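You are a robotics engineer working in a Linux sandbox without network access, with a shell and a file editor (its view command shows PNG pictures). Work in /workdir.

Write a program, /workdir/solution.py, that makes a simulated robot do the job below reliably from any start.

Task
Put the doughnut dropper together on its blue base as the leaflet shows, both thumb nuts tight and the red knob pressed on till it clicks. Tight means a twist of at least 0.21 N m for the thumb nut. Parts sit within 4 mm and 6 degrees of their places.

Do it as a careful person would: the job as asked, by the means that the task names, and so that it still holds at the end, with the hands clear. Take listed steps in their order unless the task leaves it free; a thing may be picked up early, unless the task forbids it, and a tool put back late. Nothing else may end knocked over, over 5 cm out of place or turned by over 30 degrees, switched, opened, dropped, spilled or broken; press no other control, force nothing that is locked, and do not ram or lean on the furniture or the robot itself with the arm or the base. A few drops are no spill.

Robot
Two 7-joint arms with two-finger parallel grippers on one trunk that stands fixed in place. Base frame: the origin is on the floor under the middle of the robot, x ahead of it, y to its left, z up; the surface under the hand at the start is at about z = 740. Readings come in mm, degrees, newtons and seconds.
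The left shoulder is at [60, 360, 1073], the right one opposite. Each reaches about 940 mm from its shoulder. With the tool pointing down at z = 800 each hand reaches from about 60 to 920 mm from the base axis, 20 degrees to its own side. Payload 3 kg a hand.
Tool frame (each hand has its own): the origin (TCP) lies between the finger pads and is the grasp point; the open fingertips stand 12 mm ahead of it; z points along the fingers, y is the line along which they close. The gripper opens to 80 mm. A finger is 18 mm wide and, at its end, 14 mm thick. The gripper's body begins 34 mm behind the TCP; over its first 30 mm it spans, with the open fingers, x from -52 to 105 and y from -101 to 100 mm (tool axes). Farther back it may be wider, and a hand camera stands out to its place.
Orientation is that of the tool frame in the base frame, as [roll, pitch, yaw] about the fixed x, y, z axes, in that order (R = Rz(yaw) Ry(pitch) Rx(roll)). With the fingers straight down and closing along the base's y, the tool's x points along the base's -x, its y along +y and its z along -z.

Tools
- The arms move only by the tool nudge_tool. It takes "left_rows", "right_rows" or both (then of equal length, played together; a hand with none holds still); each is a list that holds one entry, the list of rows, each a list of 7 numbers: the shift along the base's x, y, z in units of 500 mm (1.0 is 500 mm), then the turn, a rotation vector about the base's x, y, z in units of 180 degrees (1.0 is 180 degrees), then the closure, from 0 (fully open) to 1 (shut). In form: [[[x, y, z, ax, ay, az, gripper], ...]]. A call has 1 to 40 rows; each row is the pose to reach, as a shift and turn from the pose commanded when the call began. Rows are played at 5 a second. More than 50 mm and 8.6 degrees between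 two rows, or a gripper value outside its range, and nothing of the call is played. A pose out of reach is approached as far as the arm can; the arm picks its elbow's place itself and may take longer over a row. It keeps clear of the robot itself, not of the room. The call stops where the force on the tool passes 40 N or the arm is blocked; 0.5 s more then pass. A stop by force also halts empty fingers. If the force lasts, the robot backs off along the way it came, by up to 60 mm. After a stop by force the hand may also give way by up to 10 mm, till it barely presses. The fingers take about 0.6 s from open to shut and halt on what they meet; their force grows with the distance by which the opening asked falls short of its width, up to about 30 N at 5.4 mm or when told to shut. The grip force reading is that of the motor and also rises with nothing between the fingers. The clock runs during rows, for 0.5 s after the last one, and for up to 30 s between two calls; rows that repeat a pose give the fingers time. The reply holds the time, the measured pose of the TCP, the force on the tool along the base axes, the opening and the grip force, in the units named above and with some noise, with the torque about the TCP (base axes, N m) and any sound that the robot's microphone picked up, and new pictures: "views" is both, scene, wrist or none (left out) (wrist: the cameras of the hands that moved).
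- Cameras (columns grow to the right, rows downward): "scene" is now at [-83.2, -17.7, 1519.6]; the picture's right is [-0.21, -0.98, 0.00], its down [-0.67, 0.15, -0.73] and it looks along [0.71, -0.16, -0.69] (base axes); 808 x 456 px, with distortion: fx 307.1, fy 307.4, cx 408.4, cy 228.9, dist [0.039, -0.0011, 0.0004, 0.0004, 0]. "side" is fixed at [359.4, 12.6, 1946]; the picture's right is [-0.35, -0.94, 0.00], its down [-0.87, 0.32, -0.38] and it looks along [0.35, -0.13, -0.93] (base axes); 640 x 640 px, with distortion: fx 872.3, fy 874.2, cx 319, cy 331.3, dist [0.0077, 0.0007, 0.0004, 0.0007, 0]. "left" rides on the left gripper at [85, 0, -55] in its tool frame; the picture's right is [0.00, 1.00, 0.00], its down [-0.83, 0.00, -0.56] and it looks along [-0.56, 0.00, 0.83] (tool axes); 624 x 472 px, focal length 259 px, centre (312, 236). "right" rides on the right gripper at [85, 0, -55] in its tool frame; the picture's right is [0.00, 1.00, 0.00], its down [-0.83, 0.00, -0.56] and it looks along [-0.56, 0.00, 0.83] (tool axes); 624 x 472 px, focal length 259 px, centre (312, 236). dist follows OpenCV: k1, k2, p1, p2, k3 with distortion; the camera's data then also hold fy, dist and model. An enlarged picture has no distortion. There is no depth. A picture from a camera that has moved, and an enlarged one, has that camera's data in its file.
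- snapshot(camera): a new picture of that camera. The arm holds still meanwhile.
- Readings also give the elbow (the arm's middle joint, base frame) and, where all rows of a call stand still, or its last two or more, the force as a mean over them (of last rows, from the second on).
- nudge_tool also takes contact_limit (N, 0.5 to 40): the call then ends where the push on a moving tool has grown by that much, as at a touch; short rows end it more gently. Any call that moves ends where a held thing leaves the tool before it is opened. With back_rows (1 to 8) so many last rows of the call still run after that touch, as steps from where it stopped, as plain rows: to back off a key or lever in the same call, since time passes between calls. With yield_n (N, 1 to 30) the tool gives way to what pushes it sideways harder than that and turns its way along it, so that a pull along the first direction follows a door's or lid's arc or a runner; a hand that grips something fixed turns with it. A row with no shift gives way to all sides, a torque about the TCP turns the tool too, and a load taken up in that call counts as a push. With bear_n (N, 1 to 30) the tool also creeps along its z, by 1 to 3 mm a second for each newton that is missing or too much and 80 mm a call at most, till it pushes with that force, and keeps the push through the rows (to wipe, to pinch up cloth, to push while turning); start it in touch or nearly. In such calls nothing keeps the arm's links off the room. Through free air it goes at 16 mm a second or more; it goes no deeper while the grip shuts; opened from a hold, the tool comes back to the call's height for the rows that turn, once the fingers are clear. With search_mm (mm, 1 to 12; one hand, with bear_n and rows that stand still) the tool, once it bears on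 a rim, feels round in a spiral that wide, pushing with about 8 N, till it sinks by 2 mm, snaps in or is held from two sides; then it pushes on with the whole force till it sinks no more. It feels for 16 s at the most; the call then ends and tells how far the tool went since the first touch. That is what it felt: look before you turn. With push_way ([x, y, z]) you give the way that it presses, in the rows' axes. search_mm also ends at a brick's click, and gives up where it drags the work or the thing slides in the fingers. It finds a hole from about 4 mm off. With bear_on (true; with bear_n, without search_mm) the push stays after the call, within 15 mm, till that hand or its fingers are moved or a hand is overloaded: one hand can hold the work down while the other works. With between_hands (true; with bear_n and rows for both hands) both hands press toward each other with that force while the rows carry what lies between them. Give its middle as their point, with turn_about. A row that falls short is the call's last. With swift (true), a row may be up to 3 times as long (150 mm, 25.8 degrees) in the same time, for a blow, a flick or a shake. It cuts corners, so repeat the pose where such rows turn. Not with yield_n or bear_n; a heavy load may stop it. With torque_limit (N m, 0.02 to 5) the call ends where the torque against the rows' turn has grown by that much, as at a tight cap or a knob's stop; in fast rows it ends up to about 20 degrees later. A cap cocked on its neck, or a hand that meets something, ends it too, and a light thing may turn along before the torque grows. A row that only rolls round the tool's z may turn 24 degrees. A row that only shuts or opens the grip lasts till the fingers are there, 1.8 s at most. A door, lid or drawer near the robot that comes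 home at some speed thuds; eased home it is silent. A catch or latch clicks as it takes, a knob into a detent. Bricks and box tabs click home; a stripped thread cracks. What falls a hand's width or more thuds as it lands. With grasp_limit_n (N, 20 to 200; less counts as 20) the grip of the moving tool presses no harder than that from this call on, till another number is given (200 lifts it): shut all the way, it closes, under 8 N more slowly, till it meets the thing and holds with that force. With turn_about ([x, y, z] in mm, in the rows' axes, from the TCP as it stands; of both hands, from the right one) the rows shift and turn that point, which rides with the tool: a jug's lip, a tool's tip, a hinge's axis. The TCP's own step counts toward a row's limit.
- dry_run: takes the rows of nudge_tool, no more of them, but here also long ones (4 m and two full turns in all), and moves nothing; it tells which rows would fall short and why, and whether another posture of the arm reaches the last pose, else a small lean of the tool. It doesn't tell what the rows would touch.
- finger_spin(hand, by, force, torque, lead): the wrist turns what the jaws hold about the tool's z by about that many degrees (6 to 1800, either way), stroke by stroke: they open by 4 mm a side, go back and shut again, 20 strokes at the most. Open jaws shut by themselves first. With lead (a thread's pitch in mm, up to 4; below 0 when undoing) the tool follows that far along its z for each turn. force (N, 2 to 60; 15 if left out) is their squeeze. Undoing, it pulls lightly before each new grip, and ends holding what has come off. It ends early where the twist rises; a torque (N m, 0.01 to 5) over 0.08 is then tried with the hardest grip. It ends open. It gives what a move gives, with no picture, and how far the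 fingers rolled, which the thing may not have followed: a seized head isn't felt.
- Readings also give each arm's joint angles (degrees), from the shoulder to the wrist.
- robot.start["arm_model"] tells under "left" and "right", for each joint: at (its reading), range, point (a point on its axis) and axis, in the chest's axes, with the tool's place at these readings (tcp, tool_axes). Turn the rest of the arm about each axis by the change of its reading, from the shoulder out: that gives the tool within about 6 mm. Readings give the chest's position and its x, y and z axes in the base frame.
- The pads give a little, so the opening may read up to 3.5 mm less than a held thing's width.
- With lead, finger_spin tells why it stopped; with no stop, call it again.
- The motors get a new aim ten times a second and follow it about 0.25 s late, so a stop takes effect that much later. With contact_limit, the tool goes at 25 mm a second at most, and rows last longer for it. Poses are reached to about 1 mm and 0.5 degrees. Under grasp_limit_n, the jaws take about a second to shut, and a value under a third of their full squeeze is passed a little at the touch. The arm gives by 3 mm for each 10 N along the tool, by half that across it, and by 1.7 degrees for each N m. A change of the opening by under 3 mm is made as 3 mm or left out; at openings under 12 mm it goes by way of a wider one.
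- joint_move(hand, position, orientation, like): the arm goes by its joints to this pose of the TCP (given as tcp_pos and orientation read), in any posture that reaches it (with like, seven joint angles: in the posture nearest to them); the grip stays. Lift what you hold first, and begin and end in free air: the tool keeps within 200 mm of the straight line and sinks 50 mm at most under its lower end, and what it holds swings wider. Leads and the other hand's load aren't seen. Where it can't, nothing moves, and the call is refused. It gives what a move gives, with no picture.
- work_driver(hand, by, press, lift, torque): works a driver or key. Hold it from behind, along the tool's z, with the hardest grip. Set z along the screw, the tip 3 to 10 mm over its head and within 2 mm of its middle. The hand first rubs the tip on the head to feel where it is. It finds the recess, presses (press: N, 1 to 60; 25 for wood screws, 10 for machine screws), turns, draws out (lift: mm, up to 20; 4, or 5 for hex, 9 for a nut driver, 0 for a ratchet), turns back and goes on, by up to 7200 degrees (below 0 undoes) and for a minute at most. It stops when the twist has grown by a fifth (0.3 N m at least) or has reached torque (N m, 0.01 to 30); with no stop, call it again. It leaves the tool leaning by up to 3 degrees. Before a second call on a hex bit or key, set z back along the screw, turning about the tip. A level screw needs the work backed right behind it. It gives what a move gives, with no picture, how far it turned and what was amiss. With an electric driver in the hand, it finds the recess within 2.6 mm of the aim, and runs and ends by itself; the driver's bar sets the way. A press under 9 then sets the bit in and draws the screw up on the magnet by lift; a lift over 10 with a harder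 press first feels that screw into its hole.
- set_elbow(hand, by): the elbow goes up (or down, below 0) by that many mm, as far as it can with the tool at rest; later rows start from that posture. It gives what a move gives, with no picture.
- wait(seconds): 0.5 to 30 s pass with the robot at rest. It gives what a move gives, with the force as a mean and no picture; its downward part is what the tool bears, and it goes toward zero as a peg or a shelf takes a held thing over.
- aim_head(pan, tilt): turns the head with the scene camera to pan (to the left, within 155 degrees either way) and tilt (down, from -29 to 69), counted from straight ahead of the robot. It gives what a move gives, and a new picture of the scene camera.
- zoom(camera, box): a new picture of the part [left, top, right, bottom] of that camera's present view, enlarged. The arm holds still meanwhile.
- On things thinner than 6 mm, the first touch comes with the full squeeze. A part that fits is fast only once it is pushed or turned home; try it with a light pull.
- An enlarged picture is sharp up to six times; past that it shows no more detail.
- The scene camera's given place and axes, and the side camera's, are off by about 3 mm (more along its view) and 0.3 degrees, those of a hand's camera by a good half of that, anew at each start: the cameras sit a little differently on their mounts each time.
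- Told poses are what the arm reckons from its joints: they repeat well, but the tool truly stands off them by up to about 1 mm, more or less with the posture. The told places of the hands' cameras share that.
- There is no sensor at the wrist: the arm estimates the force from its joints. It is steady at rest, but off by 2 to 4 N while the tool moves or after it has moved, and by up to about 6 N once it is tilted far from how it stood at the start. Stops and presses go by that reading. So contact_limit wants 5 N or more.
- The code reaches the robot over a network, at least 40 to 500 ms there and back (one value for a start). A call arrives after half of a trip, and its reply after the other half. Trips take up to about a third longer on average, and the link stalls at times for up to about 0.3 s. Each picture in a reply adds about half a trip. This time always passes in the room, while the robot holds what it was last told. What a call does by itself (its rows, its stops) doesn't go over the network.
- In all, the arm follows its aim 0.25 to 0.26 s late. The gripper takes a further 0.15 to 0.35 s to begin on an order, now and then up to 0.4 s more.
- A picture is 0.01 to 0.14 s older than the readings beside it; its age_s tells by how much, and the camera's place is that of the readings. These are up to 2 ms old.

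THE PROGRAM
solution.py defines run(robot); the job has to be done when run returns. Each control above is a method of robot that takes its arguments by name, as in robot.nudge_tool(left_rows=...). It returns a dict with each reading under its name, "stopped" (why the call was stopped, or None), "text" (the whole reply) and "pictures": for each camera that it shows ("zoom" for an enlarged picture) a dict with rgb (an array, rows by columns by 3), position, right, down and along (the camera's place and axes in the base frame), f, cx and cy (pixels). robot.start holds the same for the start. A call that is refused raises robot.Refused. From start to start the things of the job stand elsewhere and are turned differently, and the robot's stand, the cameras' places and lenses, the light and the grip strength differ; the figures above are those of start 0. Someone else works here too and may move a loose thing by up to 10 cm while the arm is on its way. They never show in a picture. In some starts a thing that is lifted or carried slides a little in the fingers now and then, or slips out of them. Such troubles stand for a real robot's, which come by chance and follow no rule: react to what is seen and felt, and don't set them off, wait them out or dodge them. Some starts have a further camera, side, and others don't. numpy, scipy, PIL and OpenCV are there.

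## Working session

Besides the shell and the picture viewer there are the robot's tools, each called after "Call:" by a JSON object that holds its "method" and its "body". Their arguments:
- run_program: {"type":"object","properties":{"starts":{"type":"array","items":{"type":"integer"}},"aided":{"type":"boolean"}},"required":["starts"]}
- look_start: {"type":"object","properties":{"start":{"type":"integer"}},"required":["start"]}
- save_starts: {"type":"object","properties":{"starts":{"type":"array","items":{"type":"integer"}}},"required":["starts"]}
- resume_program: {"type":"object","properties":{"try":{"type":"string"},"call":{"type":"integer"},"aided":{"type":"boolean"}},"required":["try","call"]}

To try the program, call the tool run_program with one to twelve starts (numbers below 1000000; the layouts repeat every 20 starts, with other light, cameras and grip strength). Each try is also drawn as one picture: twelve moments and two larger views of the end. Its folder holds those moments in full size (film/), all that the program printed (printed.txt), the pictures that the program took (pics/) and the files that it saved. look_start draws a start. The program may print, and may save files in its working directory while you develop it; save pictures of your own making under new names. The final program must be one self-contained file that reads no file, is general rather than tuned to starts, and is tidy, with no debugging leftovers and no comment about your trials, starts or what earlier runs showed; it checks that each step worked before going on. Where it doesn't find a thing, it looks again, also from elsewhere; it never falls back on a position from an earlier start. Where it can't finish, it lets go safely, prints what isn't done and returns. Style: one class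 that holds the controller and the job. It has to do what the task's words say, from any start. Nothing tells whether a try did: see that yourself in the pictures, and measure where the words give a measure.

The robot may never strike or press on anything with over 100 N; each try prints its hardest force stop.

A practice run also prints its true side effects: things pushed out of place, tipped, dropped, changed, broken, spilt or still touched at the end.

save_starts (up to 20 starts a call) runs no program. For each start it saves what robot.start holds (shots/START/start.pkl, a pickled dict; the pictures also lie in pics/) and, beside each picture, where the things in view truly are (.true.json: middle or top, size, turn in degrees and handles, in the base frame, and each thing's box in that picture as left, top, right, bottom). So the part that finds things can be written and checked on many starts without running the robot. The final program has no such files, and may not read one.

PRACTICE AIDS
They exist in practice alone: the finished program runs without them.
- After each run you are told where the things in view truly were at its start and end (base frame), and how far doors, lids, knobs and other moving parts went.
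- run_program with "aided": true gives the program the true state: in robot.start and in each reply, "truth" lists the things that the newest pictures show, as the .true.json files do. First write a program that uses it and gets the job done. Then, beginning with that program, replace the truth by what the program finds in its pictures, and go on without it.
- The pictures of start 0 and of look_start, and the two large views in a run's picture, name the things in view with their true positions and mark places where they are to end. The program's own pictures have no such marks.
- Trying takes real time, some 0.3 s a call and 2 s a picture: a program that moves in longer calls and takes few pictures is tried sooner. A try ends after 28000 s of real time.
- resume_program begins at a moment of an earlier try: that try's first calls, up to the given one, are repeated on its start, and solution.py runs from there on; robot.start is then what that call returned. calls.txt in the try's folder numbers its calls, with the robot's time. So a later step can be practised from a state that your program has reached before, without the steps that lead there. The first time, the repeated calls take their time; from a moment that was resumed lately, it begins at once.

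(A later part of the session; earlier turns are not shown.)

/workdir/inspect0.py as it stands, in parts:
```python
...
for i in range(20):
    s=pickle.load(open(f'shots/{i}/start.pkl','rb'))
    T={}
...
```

```bash
cd /workdir; mkdir -p tmp; python3 - <<'E'
import pickle, numpy as np, cv2
rows=[]
for r in range(5):
    row=[]
    for c in range(4):
        s=pickle.load(open(f'shots/{r*4+c}/start.pkl','rb'))
        im=s['pictures']['scene']['rgb']
        row.append(cv2.resize(im,(500,282),interpolation=cv2.INTER_AREA))
    rows.append(np.hstack(row))
cv2.imwrite('tmp/m_scene.png',np.vstack(rows)[...,::-1])
rows=[]
for r in range(4):
    row=[]
    for c in range(5):
        s=pickle.load(open(f'shots/{r*5+c}/start.pkl','rb'))
        im=s['pictures']['side']['rgb']
        row.append(cv2.resize(im,(400,400),interpolation=cv2.INTER_AREA))
    rows.append(np.hstack(row))
cv2.imwrite('tmp/m_side.png',np.vstack(rows)[...,::-1])
E
cat > solution.py <<'E'
import numpy as np
def run(robot):
    for cam,box in [('side',[50,0,390,285]),('side',[50,60,220,200]),('side',[200,0,370,140]),('side',[90,140,260,280]),('side',[220,90,390,230]),
                    ('side',[60,320,260,520]),('side',[230,300,410,450]),('side',[390,170,570,390]),('scene',[290,100,500,270])]:
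        r=robot.zoom(camera=cam,box=box)
        p=r['pictures']['zoom']
        print({k:(v.shape if k=='rgb' else v) for k,v in p.items()}, r['clock'])
    print(r['text'])
E
```

```text
(no output)
```

View /workdir/tmp/m_scene.png

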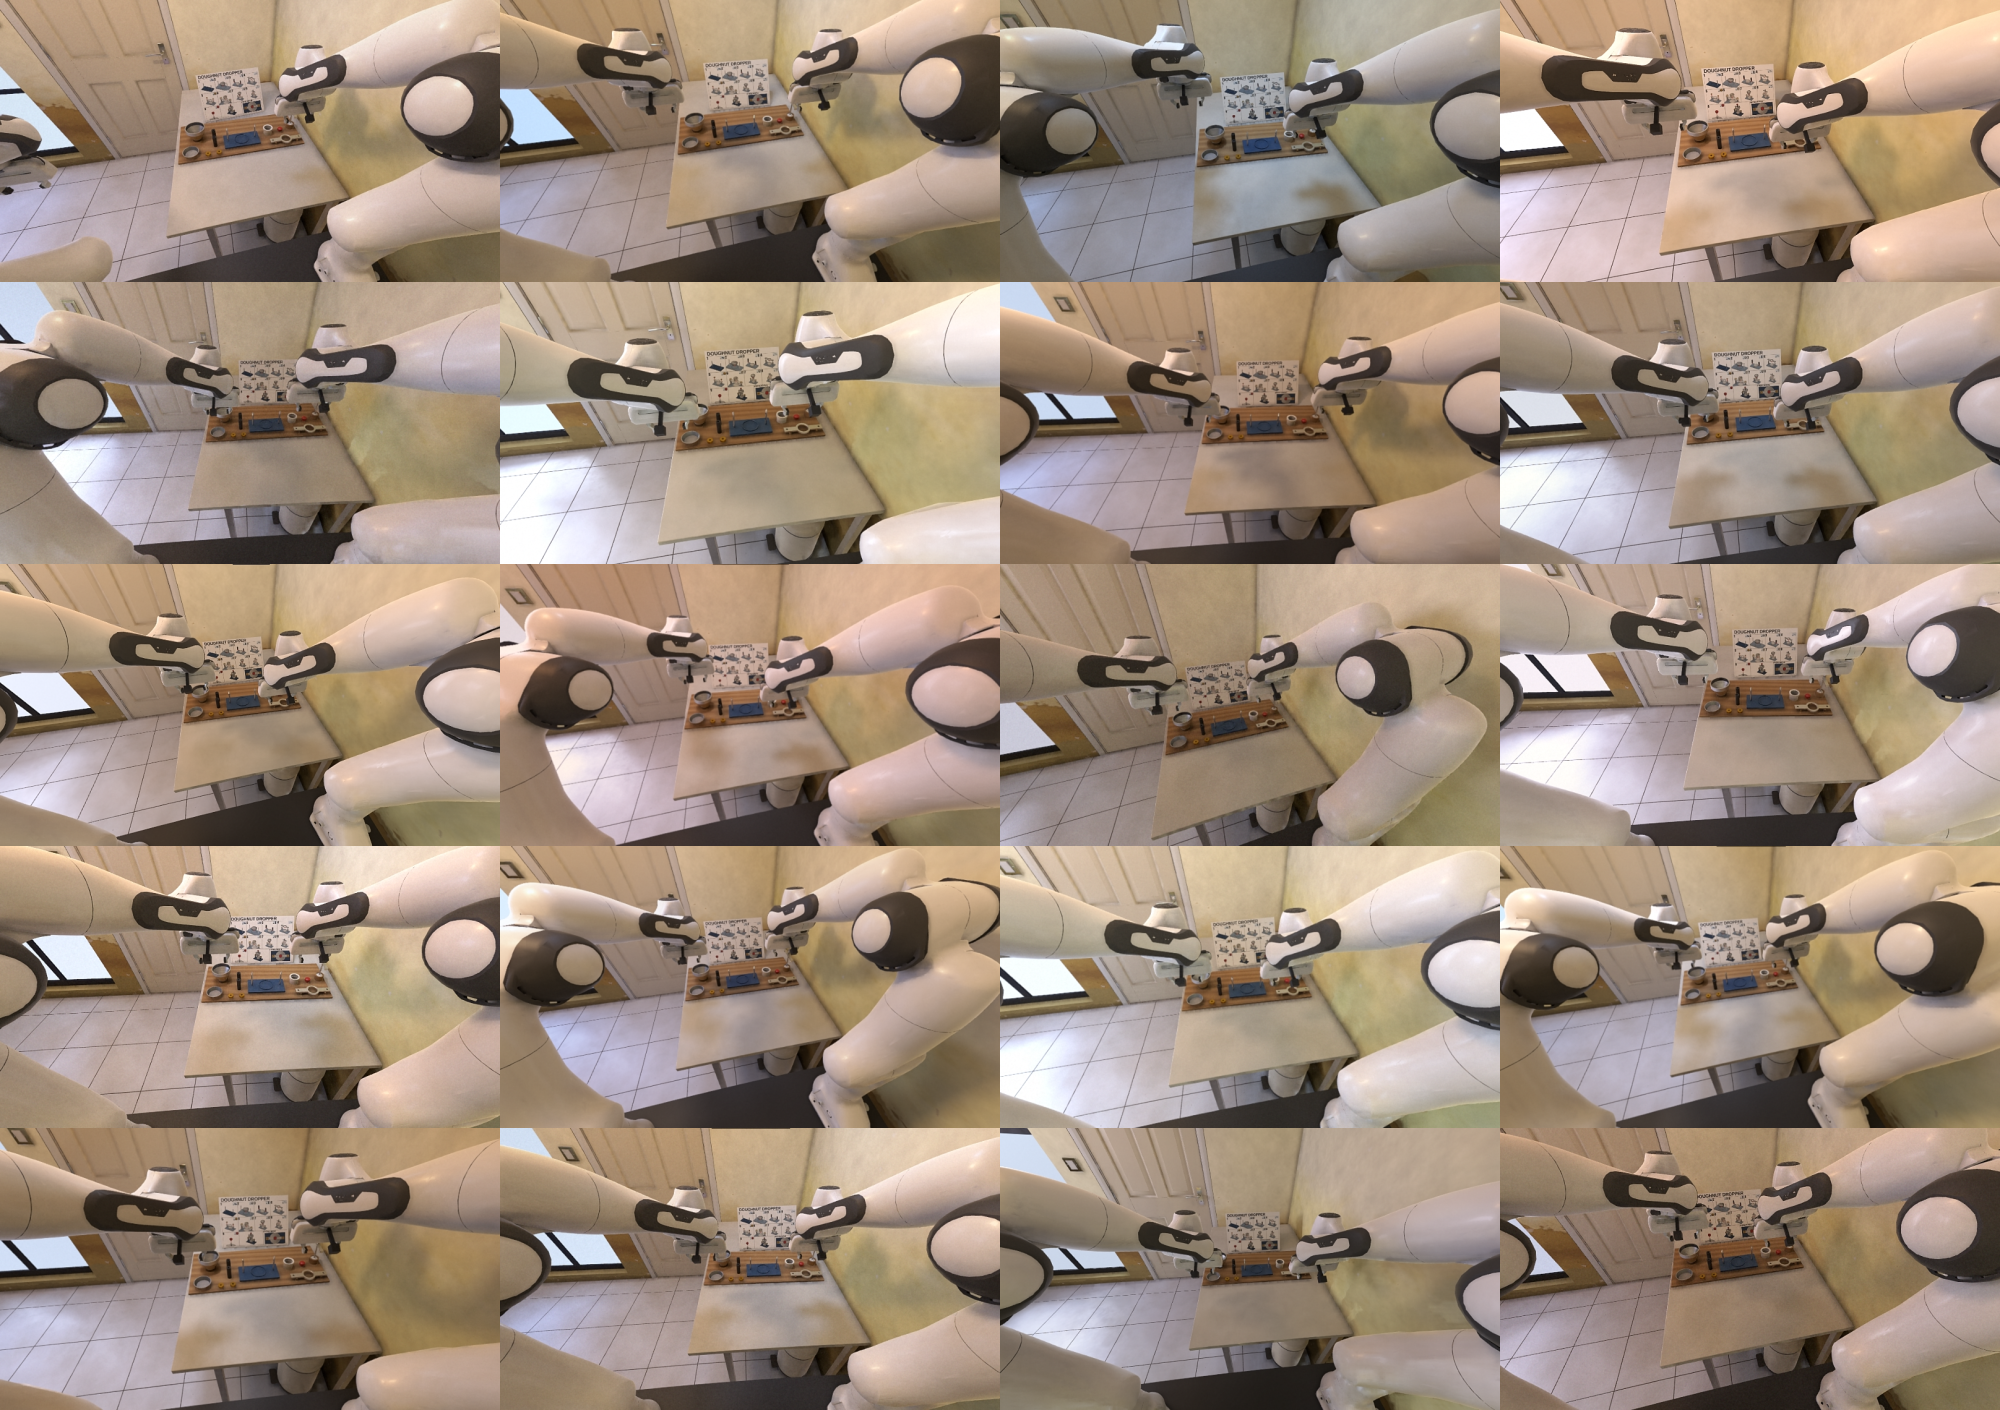

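View /workdir/tmp/m_side.png

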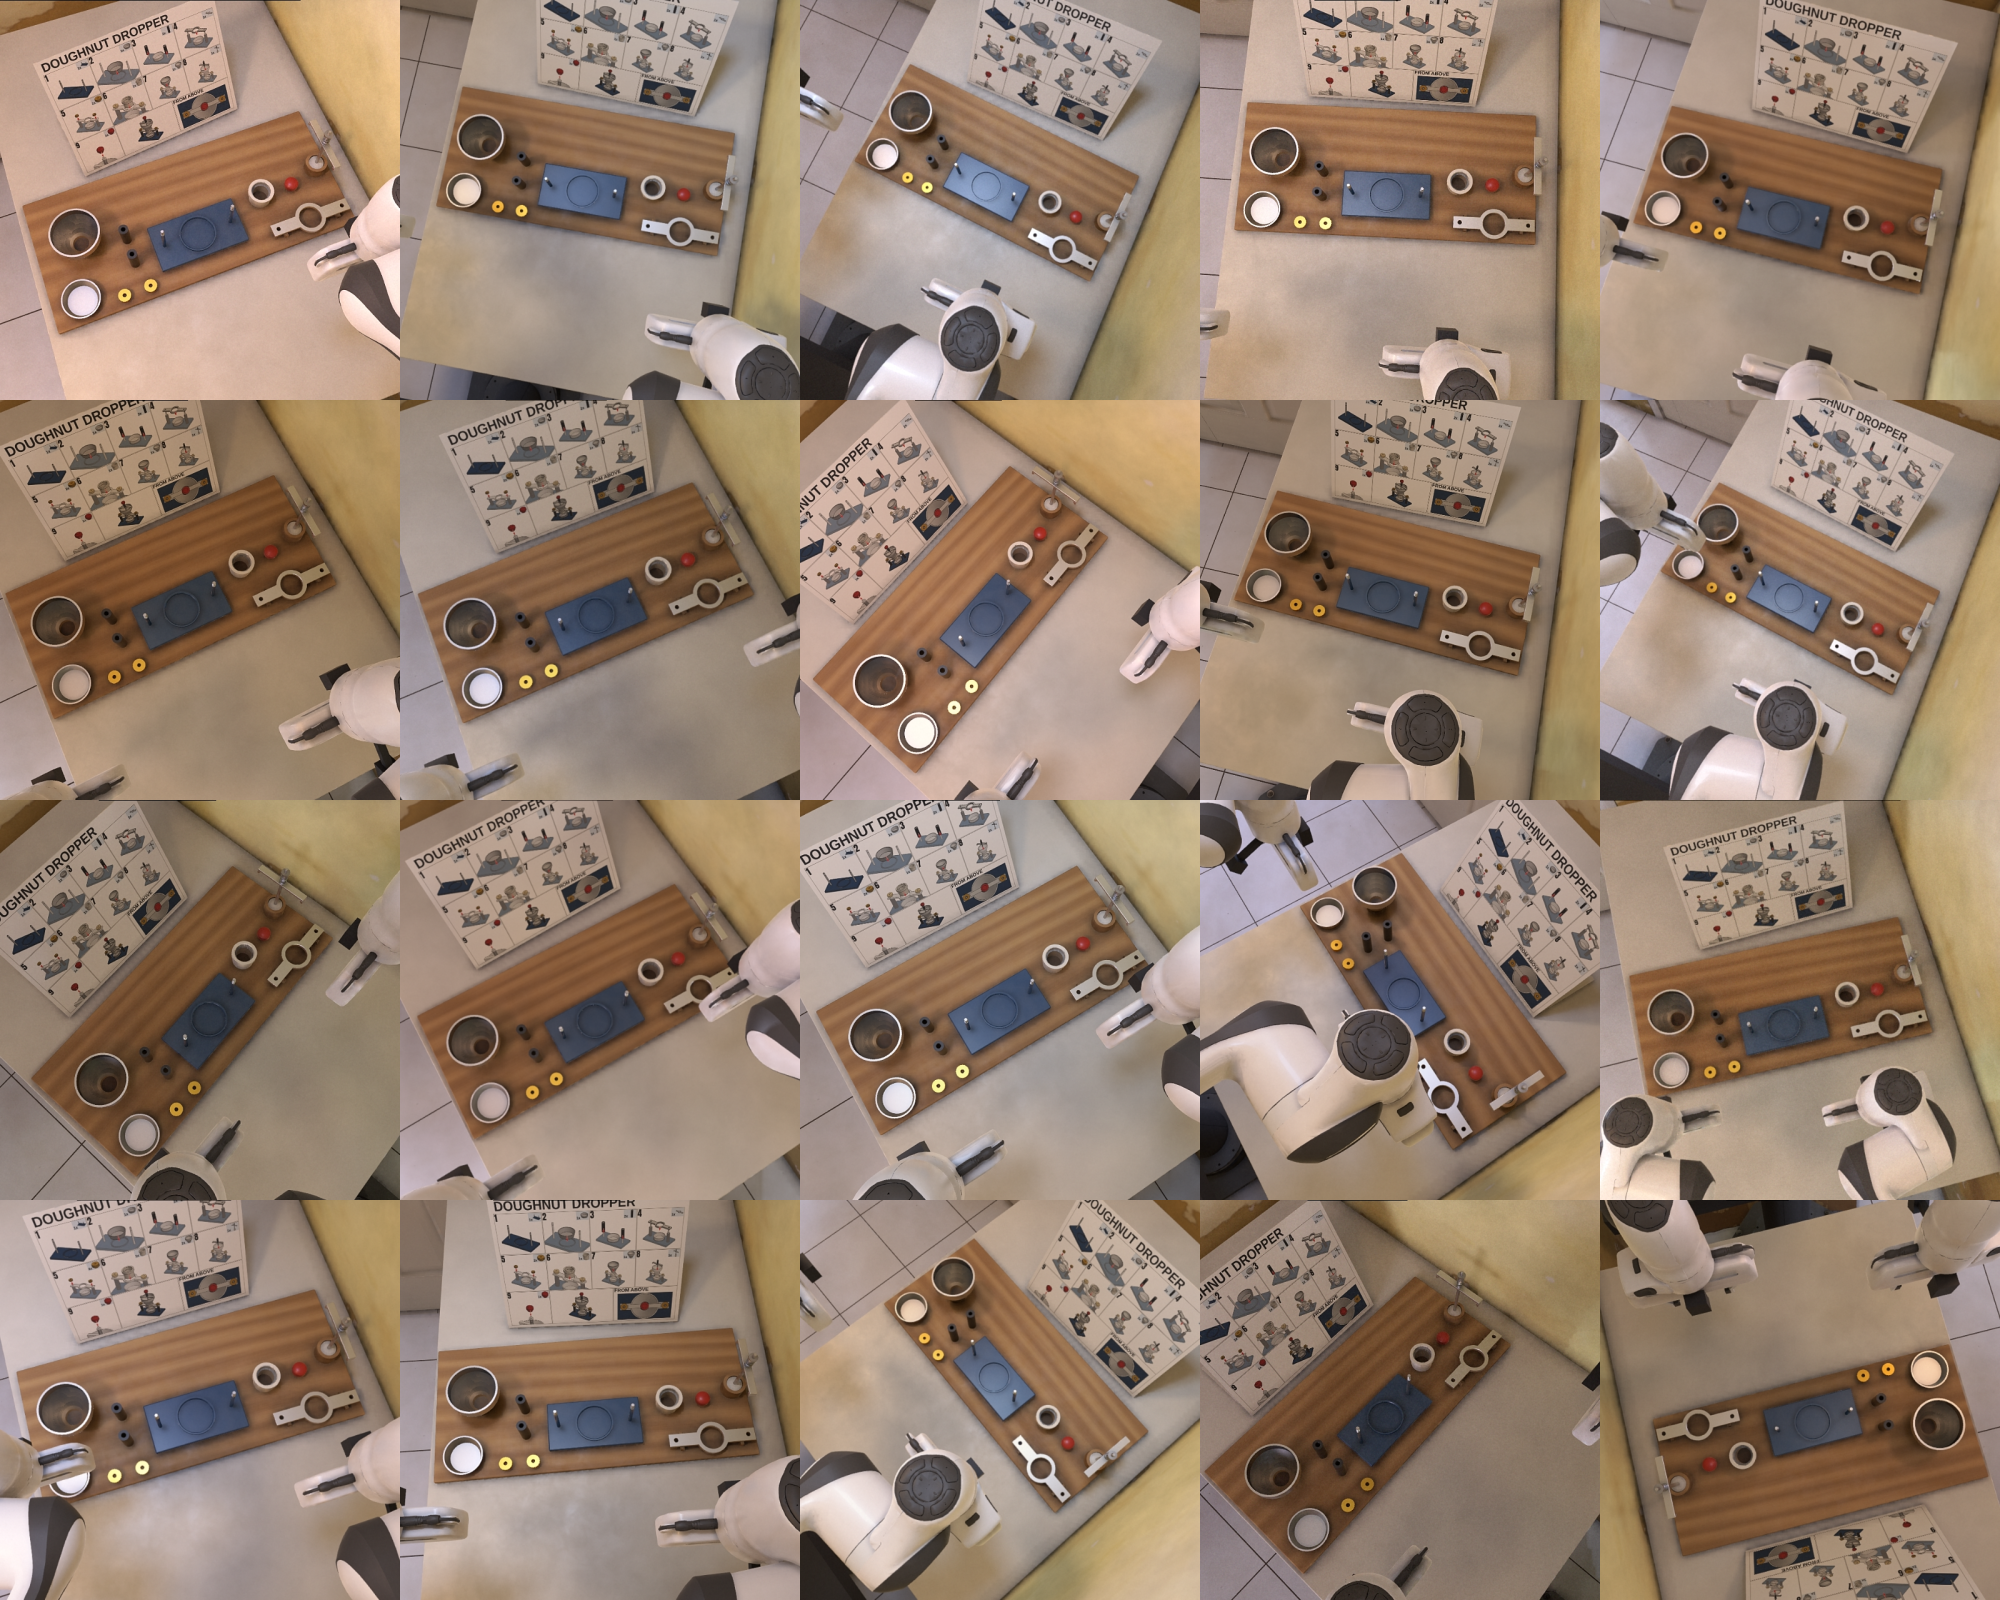

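Call:
{"method": "run_program", "body": {"starts": [0], "aided": true}}

```text
start 0: the program crashed; ended at 0 s after 1 calls; force stops 0; side effects: none; picture: runs/002_start0/film.png
truly, at the start (base frame, mm): dropper base middle [746.0, -130.0, 807.0], turned -89.0 degrees; drip pan middle [693.0, 160.0, 764.0], turned -89.0 degrees; bridge plate middle [691.0, -385.0, 770.0], turned -89.0 degrees; forming sleeve middle [783.0, -299.0, 774.0], turned -89.0 degrees; batter hopper middle [818.0, 126.0, 795.0], turned -89.0 degrees; dropper plunger middle [810.0, -454.0, 839.0], turned 1.0 degrees; spacer tube middle [734.0, 25.0, 787.0], turned -89.0 degrees; spacer tube middle [794.0, 26.0, 787.0], turned -89.0 degrees; plunger knob middle [784.0, -379.0, 766.0], turned -179.0 degrees; thumb nut middle [669.0, 69.0, 760.0], turned -179.0 degrees; thumb nut middle [670.0, 9.0, 760.0], turned -179.0 degrees
truly, at the end (base frame, mm): dropper base middle [746.0, -130.0, 807.0], turned -89.0 degrees; drip pan middle [693.0, 160.0, 764.0], turned -89.0 degrees; bridge plate middle [691.0, -385.0, 770.0], turned -89.0 degrees; forming sleeve middle [783.0, -299.0, 774.0], turned -89.0 degrees; batter hopper middle [818.0, 126.0, 795.0], turned -89.0 degrees; dropper plunger middle [810.0, -454.0, 839.0], turned 1.0 degrees; spacer tube middle [734.0, 25.0, 787.0], turned -89.0 degrees; spacer tube middle [794.0, 26.0, 787.0], turned -89.0 degrees; plunger knob middle [784.0, -379.0, 766.0], turned -179.0 degrees; thumb nut middle [669.0, 69.0, 760.0], turned -179.0 degrees; thumb nut middle [670.0, 9.0, 760.0], turned -179.0 degrees
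Traceback (most recent call last):
  File "solution.py", line 7, in run
    print({k:(v.shape if k=='rgb' else v) for k,v in p.items()}, r['clock'])
                                                                 ~^^^^^^^^^
KeyError: 'clock'
```

```bash
cd /workdir; sed -i "s/, r\['clock'\])/, list(r))/" solution.py; cat solution.py; ls -R runs
```

```text
import numpy as np
def run(robot):
    for cam,box in [('side',[50,0,390,285]),('side',[50,60,220,200]),('side',[200,0,370,140]),('side',[90,140,260,280]),('side',[220,90,390,230]),
                    ('side',[60,320,260,520]),('side',[230,300,410,450]),('side',[390,170,570,390]),('scene',[290,100,500,270])]:
        r=robot.zoom(camera=cam,box=box)
        p=r['pictures']['zoom']
        print({k:(v.shape if k=='rgb' else v) for k,v in p.items()}, list(r))
    print(r['text'])
runs:
002_start0

runs/002_start0:
calls.txt
film
film.png
pics
printed.txt
solution.py

runs/002_start0/film:
00_0s.png
01_0s.png
02_0s.png
03_0s.png
04_0s.png
05_0s.png
06_0s.png
07_0s.png
08_0s.png
09_0s.png
10_0s.png
11_0s.png

runs/002_start0/pics:
000_left.json
000_left.png
000_right.json
000_right.png
000_scene.json
000_scene.png
000_side.json
000_side.png
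001_zoom.json
001_zoom.png
```

Call:
{"method": "run_program", "body": {"starts": [0], "aided": true}}

```text
start 0: the program ran to its end; ended at 1 s after 9 calls; force stops 0; side effects: none; picture: runs/003_start0/film.png
truly, at the start (base frame, mm): dropper base middle [746.0, -130.0, 807.0], turned -89.0 degrees; drip pan middle [693.0, 160.0, 764.0], turned -89.0 degrees; bridge plate middle [691.0, -385.0, 770.0], turned -89.0 degrees; forming sleeve middle [783.0, -299.0, 774.0], turned -89.0 degrees; batter hopper middle [818.0, 126.0, 795.0], turned -89.0 degrees; dropper plunger middle [810.0, -454.0, 839.0], turned 1.0 degrees; spacer tube middle [734.0, 25.0, 787.0], turned -89.0 degrees; spacer tube middle [794.0, 26.0, 787.0], turned -89.0 degrees; plunger knob middle [784.0, -379.0, 766.0], turned -179.0 degrees; thumb nut middle [669.0, 69.0, 760.0], turned -179.0 degrees; thumb nut middle [670.0, 9.0, 760.0], turned -179.0 degrees
truly, at the end (base frame, mm): dropper base middle [746.0, -130.0, 807.0], turned -89.0 degrees; drip pan middle [693.0, 160.0, 764.0], turned -89.0 degrees; bridge plate middle [691.0, -385.0, 770.0], turned -89.0 degrees; forming sleeve middle [783.0, -299.0, 774.0], turned -89.0 degrees; batter hopper middle [818.0, 126.0, 795.0], turned -89.0 degrees; dropper plunger middle [810.0, -454.0, 839.0], turned 1.0 degrees; spacer tube middle [734.0, 25.0, 787.0], turned -89.0 degrees; spacer tube middle [794.0, 26.0, 787.0], turned -89.0 degrees; plunger knob middle [784.0, -379.0, 766.0], turned -179.0 degrees; thumb nut middle [669.0, 69.0, 760.0], turned -179.0 degrees; thumb nut middle [670.0, 9.0, 760.0], turned -179.0 degrees
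n', 'truth', 'pictures']
{'position': array([ 359.4,   12.6, 1946. ]), 'right': array([-0.3484, -0.9374,  0.    ]), 'down': array([-0.8689,  0.3229, -0.3752]), 'along': array([ 0.3517, -0.1307, -0.927 ]), 'f': 3284.6, 'cx': 448.1, 'cy': 1243.3, 'age_s': 0.085, 'rgb': (640, 640, 3)} ['stopped', 'text', '3.77 times; it has an f, cx and cy of its own', 'truth', 'pictures']
{'position': array([ 359.4,   12.6, 1946. ]), 'right': array([-0.3484, -0.9374,  0.    ]), 'down': array([-0.8689,  0.3229, -0.3752]), 'along': array([ 0.3517, -0.1307, -0.927 ]), 'f': 3284.6, 'cx': 862.1, 'cy': 775.6, 'age_s': 0.071, 'rgb': (640, 640, 3)} ['stopped', 'text', '3.77 times; it has an f, cx and cy of its own', 'truth', 'pictures']
{'position': array([ 359.4,   12.6, 1946. ]), 'right': array([-0.3484, -0.9374,  0.    ]), 'down': array([-0.8689,  0.3229, -0.3752]), 'along': array([ 0.3517, -0.1307, -0.927 ]), 'f': 3283.0, 'cx': 372.7, 'cy': 963.0, 'age_s': 0.101, 'rgb': (640, 640, 3)} ['stopped', 'text', '3.76 times; it has an f, cx and cy of its own', 'truth', 'pictures']
{'position': array([ 359.4,   12.6, 1946. ]), 'right': array([-0.3484, -0.9374,  0.    ]), 'down': array([-0.8689,  0.3229, -0.3752]), 'along': array([ 0.3517, -0.1307, -0.927 ]), 'f': 2792.3, 'cx': 828.9, 'cy': 36.8, 'age_s': 0.078, 'rgb': (640, 640, 3)} ['stopped', 'text', '3.20 times; it has an f, cx and cy of its own', 'truth', 'pictures']
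{'position': array([ 359.4,   12.6, 1946. ]), 'right': array([-0.3484, -0.9374,  0.    ]), 'down': array([-0.8689,  0.3229, -0.3752]), 'along': array([ 0.3517, -0.1307, -0.927 ]), 'f': 3102.3, 'cx': 316.4, 'cy': 164.9, 'age_s': 0.085, 'rgb': (640, 640, 3)} ['stopped', 'text', '3.56 times; it has an f, cx and cy of its own', 'truth', 'pictures']
{'position': array([ 359.4,   12.6, 1946. ]), 'right': array([-0.3484, -0.9374,  0.    ]), 'down': array([-0.8689,  0.3229, -0.3752]), 'along': array([ 0.3517, -0.1307, -0.927 ]), 'f': 2544.4, 'cx': -149.3, 'cy': 469.2, 'age_s': 0.095, 'rgb': (640, 640, 3)} ['stopped', 'text', '2.92 times; it has an f, cx and cy of its own', 'truth', 'pictures']
{'position': array([ -83.2,  -17.7, 1519.6]), 'right': array([-0.2143, -0.9768,  0.    ]), 'down': array([-0.6691,  0.1468, -0.7285]), 'along': array([ 0.7116, -0.1561, -0.6851]), 'f': 827.6, 'cx': 439.7, 'cy': 344.7, 'age_s': 0.084, 'rgb': (455, 808, 3)} ['stopped', 'text', '2.69 times; it has an f, cx and cy of its own', 'truth', 'pictures']
2.69 times; it has an f, cx and cy of its own
```

```bash
cd /workdir; cat > mont.py <<'E'
import sys, cv2, numpy as np
def mont(files,out,cols=2,w=None):
    ims=[cv2.imread(f) if isinstance(f,str) else f for f in files]
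    if w: ims=[cv2.resize(i,(w,int(i.shape[0]*w/i.shape[1])),interpolation=cv2.INTER_AREA if w<i.shape[1] else cv2.INTER_CUBIC) for i in ims]
    H=max(i.shape[0] for i in ims); W=max(i.shape[1] for i in ims)
    rows=(len(ims)+cols-1)//cols
    M=np.zeros((rows*H,cols*W,3),np.uint8)
    for k,i in enumerate(ims):
        M[k//cols*H:k//cols*H+i.shape[0],k%cols*W:k%cols*W+i.shape[1]]=i
        if isinstance(files[k],str): cv2.putText(M,files[k].split('/')[-1][:-4],(k%cols*W+4,k//cols*H+14),0,0.5,(0,255,0),1)
    cv2.imwrite(out,M)
if __name__=='__main__':
    mont(sys.argv[4:],sys.argv[1],int(sys.argv[2]),int(sys.argv[3]) or None)
E
P=runs/003_start0/pics; python3 mont.py tmp/a.png 2 0 $P/00[2-5]_zoom.png;  python3 mont.py tmp/b.png 2 0 $P/00[6-9]_zoom.png
```

```text
(no output)
```

View /workdir/tmp/a.png

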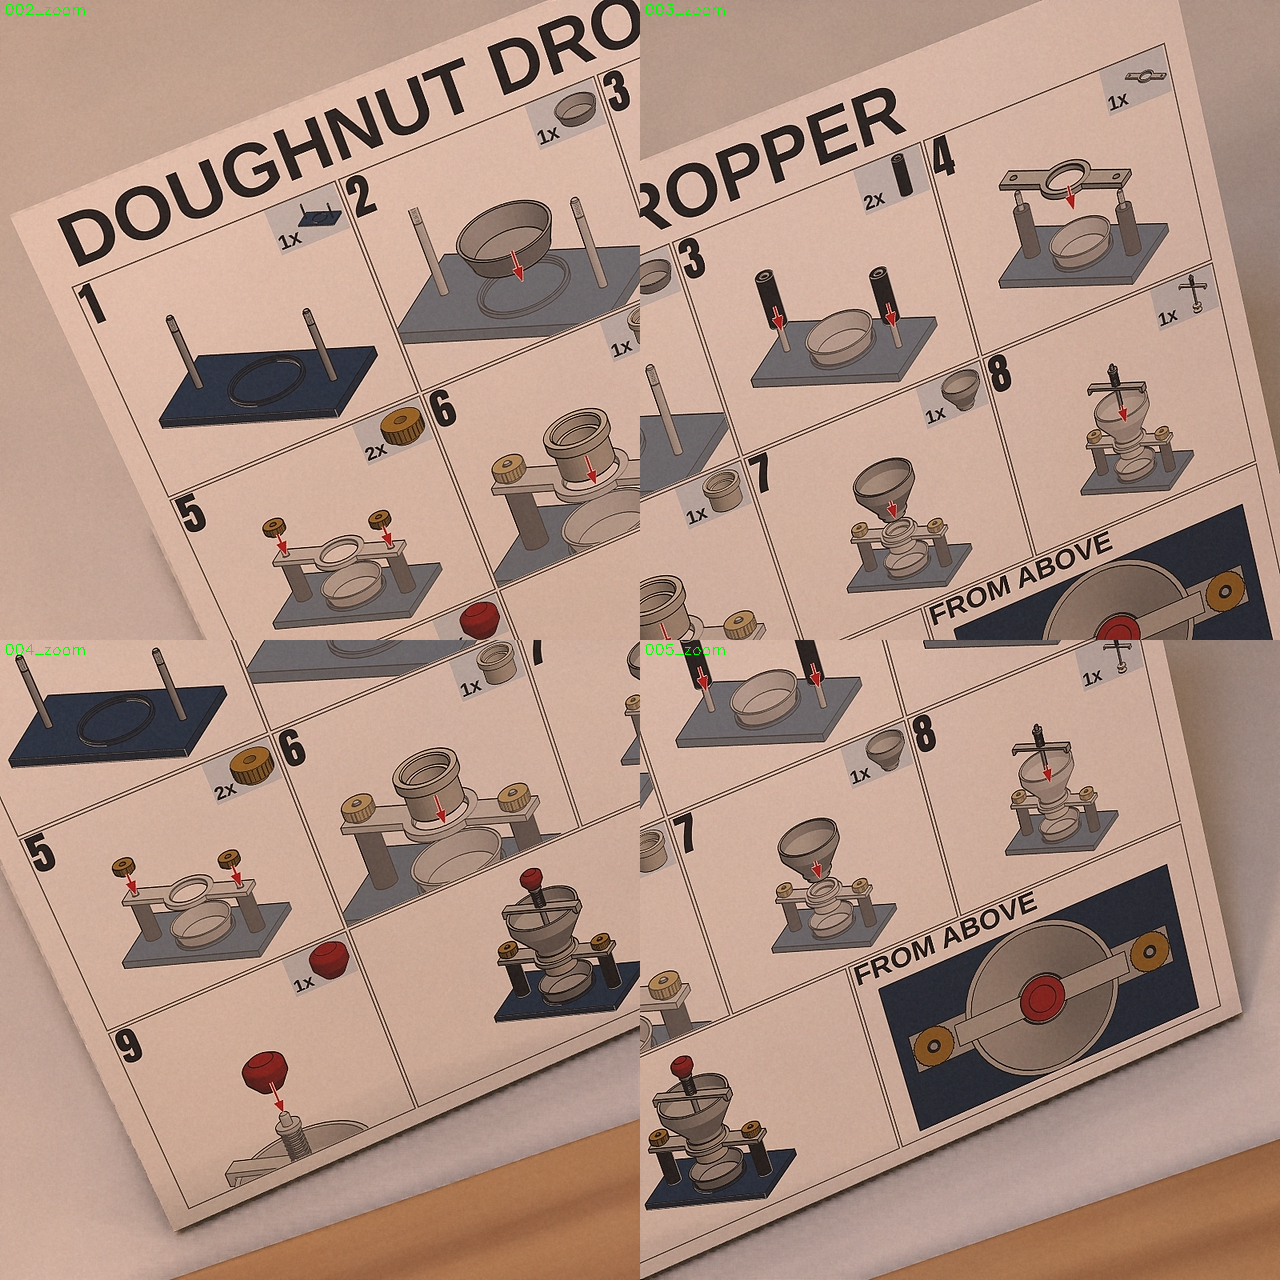

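View /workdir/tmp/b.png

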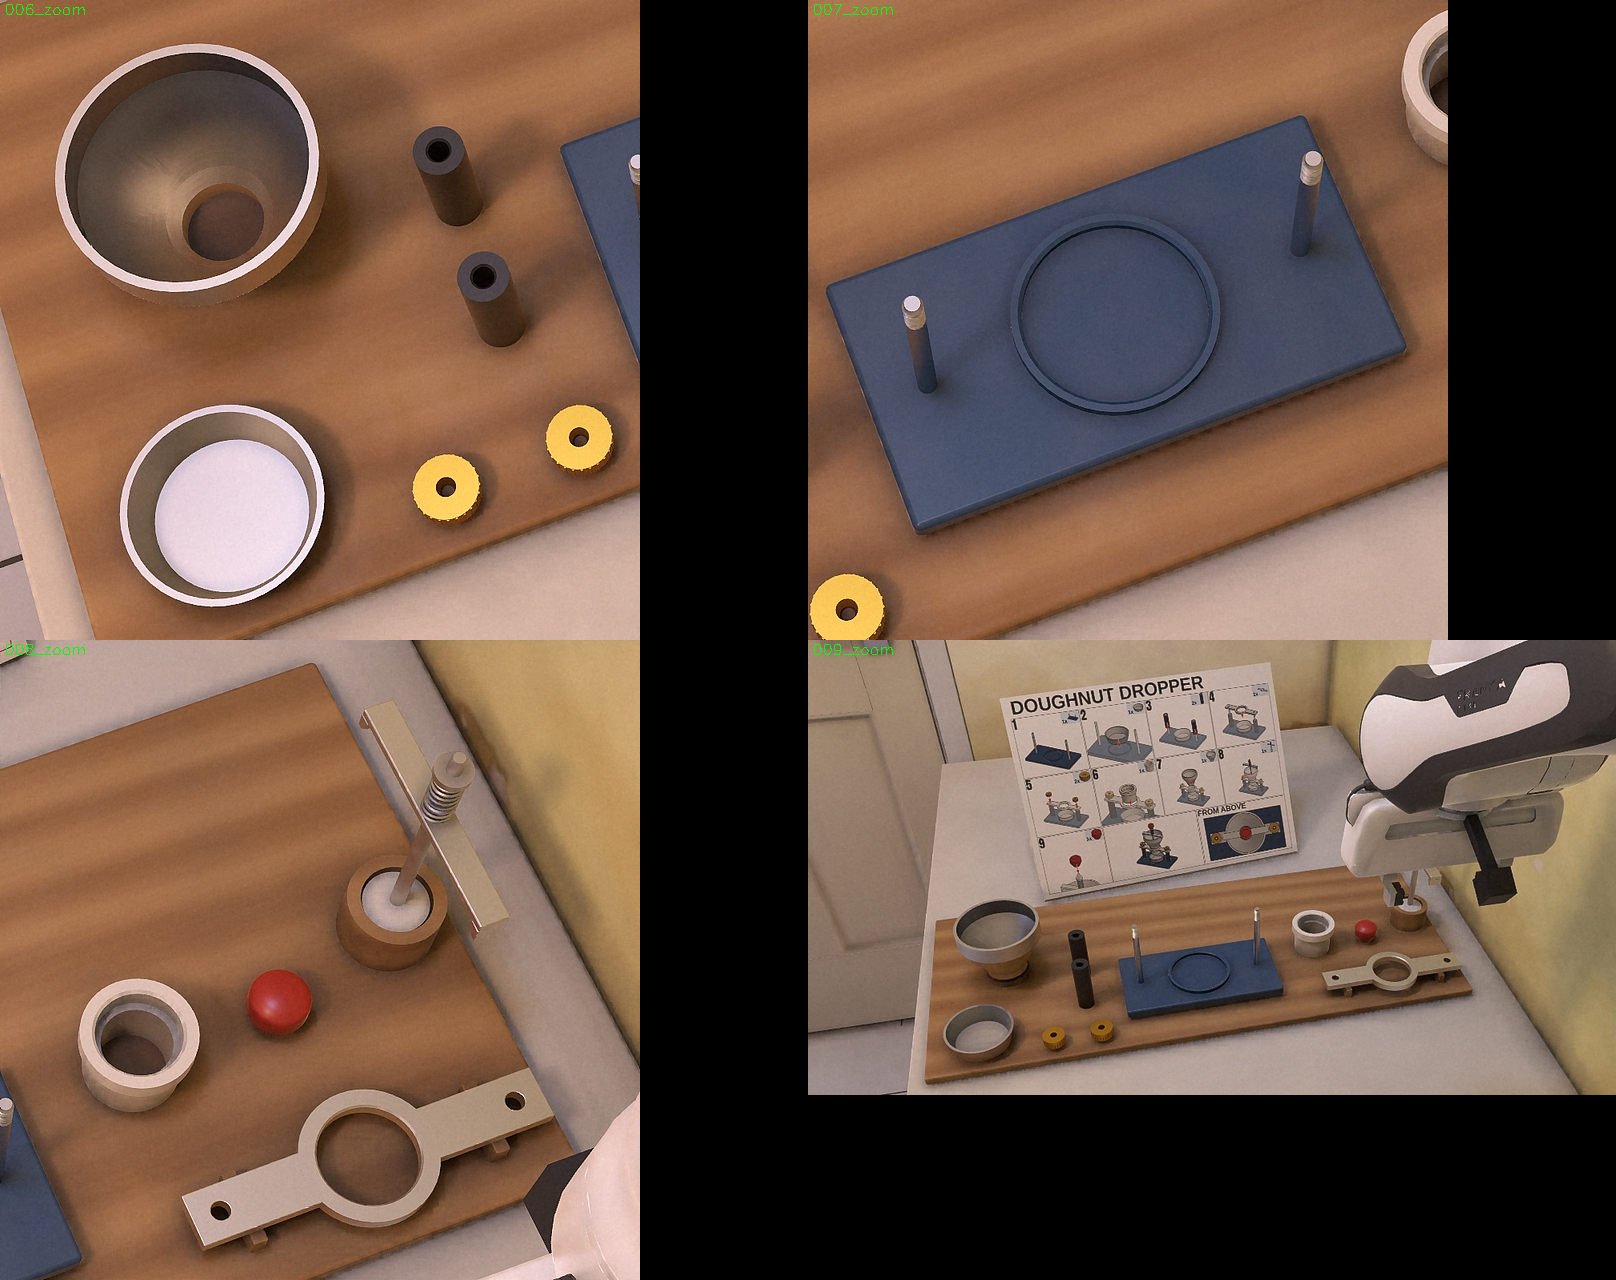

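```bash
cd /workdir
cat > geo.py <<'E'
import numpy as np, cv2, json, pickle
def load(path):
    p=json.load(open(path+'.json')); p={k:(np.array(v) if isinstance(v,list) else v) for k,v in p.items()}
    p['rgb']=cv2.imread(path+'.png')[...,::-1].copy(); return p
def proj(p,X):
    d=np.asarray(X,float)-p['position']
    z=d@p['along']; x=d@p['right']/z; y=d@p['down']/z
    if 'dist' in p and p['dist'] is not None:
        k1,k2,p1,p2,k3=p['dist']; r=x*x+y*y; s=1+k1*r+k2*r*r+k3*r**3
        x,y=x*s+2*p1*x*y+p2*(r+2*x*x), y*s+p1*(r+2*y*y)+2*p2*x*y
    return np.stack([p['f']*x+p['cx'],p.get('fy',p['f'])*y+p['cy']],-1)
def back(p,uv,z):
    uv=np.asarray(uv,float)
    d=p['along']+(uv[...,0:1]-p['cx'])/p['f']*p['right']+(uv[...,1:2]-p['cy'])/p.get('fy',p['f'])*p['down']
    return p['position']+d*((z-p['position'][2])/d[...,2:3])
def rect(p,x0,x1,y0,y1,z,s):
    xs=np.arange(x1,x0,-s); ys=np.arange(y1,y0,-s)
    X,Y=np.meshgrid(xs,ys,indexing='ij')
    uv=proj(p,np.stack([X,Y,np.full_like(X,z)],-1)).astype(np.float32)
    return cv2.remap(p['rgb'],uv[...,0],uv[...,1],cv2.INTER_LINEAR)
E
python3 - <<'E'
from geo import *
from mont import mont
ims=[]
for i in [0,2,3,7,9,18]:
    s=pickle.load(open(f'shots/{i}/start.pkl','rb'))
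    im=rect(s['pictures']['side'],400.,1150.,-750.,350.,740.,2.)[...,::-1].copy()
    for y in range(-700,351,100): cv2.line(im,((350-y)//2,0),((350-y)//2,400),(0,255,0) if y else (0,0,255),1); cv2.putText(im,str(y),((350-y)//2,370),0,.35,(255,255,255))
    for x in range(400,1151,100): cv2.line(im,(0,(1150-x)//2),(600,(1150-x)//2),(0,255,0),1); cv2.putText(im,str(x),(0,(1150-x)//2),0,.35,(255,255,255))
    ims.append(im)
mont(ims,'tmp/a.png',3)
for i in range(20):
    s=pickle.load(open(f'shots/{i}/start.pkl','rb'))
    print(i,[(c,p['rgb'].shape[:2],p['f'],p['cx'],p['cy'],'dist' in p) for c,p in s['pictures'].items() if c!='side'],s['pictures']['scene']['position'])
E
```

```text
0 [('scene', (456, 808), 307.1, 408.4, 228.9, True), ('right', (472, 624), 259.1, 312.0, 236.0, False), ('left', (472, 624), 259.1, 312.0, 236.0, False)] [ -83.2  -17.7 1519.6]
1 [('scene', (456, 808), 309.9, 408.4, 228.9, True), ('right', (472, 624), 259.1, 312.0, 236.0, False), ('left', (472, 624), 259.1, 312.0, 236.0, False)] [ -84.   -16.8 1517.7]
2 [('scene', (456, 808), 322.6, 408.4, 228.9, True), ('right', (472, 624), 259.1, 312.0, 236.0, False), ('left', (472, 624), 259.1, 312.0, 236.0, False)] [ -81.2  -16.  1522.8]
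3 [('scene', (456, 808), 355.7, 408.4, 228.9, True), ('right', (472, 624), 259.1, 312.0, 236.0, False), ('left', (472, 624), 259.1, 312.0, 236.0, False)] [ -80.9  -12.7 1522.2]
4 [('scene', (456, 808), 295.8, 408.4, 228.9, True), ('right', (472, 624), 259.1, 312.0, 236.0, False), ('left', (472, 624), 259.1, 312.0, 236.0, False)] [ -80.1   -4.2 1522.2]
5 [('scene', (456, 808), 365.6, 408.4, 228.9, True), ('right', (472, 624), 259.1, 312.0, 236.0, False), ('left', (472, 624), 259.1, 312.0, 236.0, False)] [ -80.3  -11.7 1523.2]
6 [('scene', (456, 808), 304.5, 408.4, 228.9, True), ('right', (472, 624), 259.1, 312.0, 236.0, False), ('left', (472, 624), 259.1, 312.0, 236.0, False)] [ -79.6   -5.  1523.2]
7 [('scene', (456, 808), 338.0, 408.4, 228.9, True), ('right', (472, 624), 259.1, 312.0, 236.0, False), ('left', (472, 624), 259.1, 312.0, 236.0, False)] [ -80.7  -10.7 1522.2]
8 [('scene', (456, 808), 282.2, 408.4, 228.9, True), ('right', (472, 624), 259.1, 312.0, 236.0, False), ('left', (472, 624), 259.1, 312.0, 236.0, False)] [ -83.4  -17.  1519. ]
9 [('scene', (456, 808), 290.5, 408.4, 228.9, True), ('right', (472, 624), 259.1, 312.0, 236.0, False), ('left', (472, 624), 259.1, 312.0, 236.0, False)] [ -81.2  -15.6 1522.5]
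10 [('scene', (456, 808), 294.3, 408.4, 228.9, True), ('right', (472, 624), 259.1, 312.0, 236.0, False), ('left', (472, 624), 259.1, 312.0, 236.0, False)] [ -80.1  -25.5 1530.8]
11 [('scene', (456, 808), 319.3, 408.4, 228.9, True), ('right', (472, 624), 259.1, 312.0, 236.0, False), ('left', (472, 624), 259.1, 312.0, 236.0, False)] [ -81.3   -4.3 1519.7]
12 [('scene', (456, 808), 317.2, 408.4, 228.9, True), ('right', (472, 624), 259.1, 312.0, 236.0, False), ('left', (472, 624), 259.1, 312.0, 236.0, False)] [ -80.7   -4.5 1520.9]
13 [('scene', (456, 808), 278.5, 408.4, 228.9, True), ('right', (472, 624), 259.1, 312.0, 236.0, False), ('left', (472, 624), 259.1, 312.0, 236.0, False)] [ -83.5  -16.3 1518.6]
14 [('scene', (456, 808), 310.4, 408.4, 228.9, True), ('right', (472, 624), 259.1, 312.0, 236.0, False), ('left', (472, 624), 259.1, 312.0, 236.0, False)] [ -81.6  -13.7 1521.1]
15 [('scene', (456, 808), 288.6, 408.4, 228.9, True), ('right', (472, 624), 259.1, 312.0, 236.0, False), ('left', (472, 624), 259.1, 312.0, 236.0, False)] [ -82.9  -18.2 1519.6]
16 [('scene', (456, 808), 341.6, 408.4, 228.9, True), ('right', (472, 624), 259.1, 312.0, 236.0, False), ('left', (472, 624), 259.1, 312.0, 236.0, False)] [ -80.5   -8.4 1522.1]
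17 [('scene', (456, 808), 290.3, 408.4, 228.9, True), ('right', (472, 624), 259.1, 312.0, 236.0, False), ('left', (472, 624), 259.1, 312.0, 236.0, False)] [ -80.3   -5.4 1521.8]
18 [('scene', (456, 808), 267.3, 408.4, 228.9, True), ('right', (472, 624), 259.1, 312.0, 236.0, False), ('left', (472, 624), 259.1, 312.0, 236.0, False)] [ -80.1   -7.7 1522.6]
19 [('scene', (456, 808), 324.5, 408.4, 228.9, True), ('right', (472, 624), 259.1, 312.0, 236.0, False), ('left', (472, 624), 259.1, 312.0, 236.0, False)] [ -83.5  -17.1 1518.8]
```

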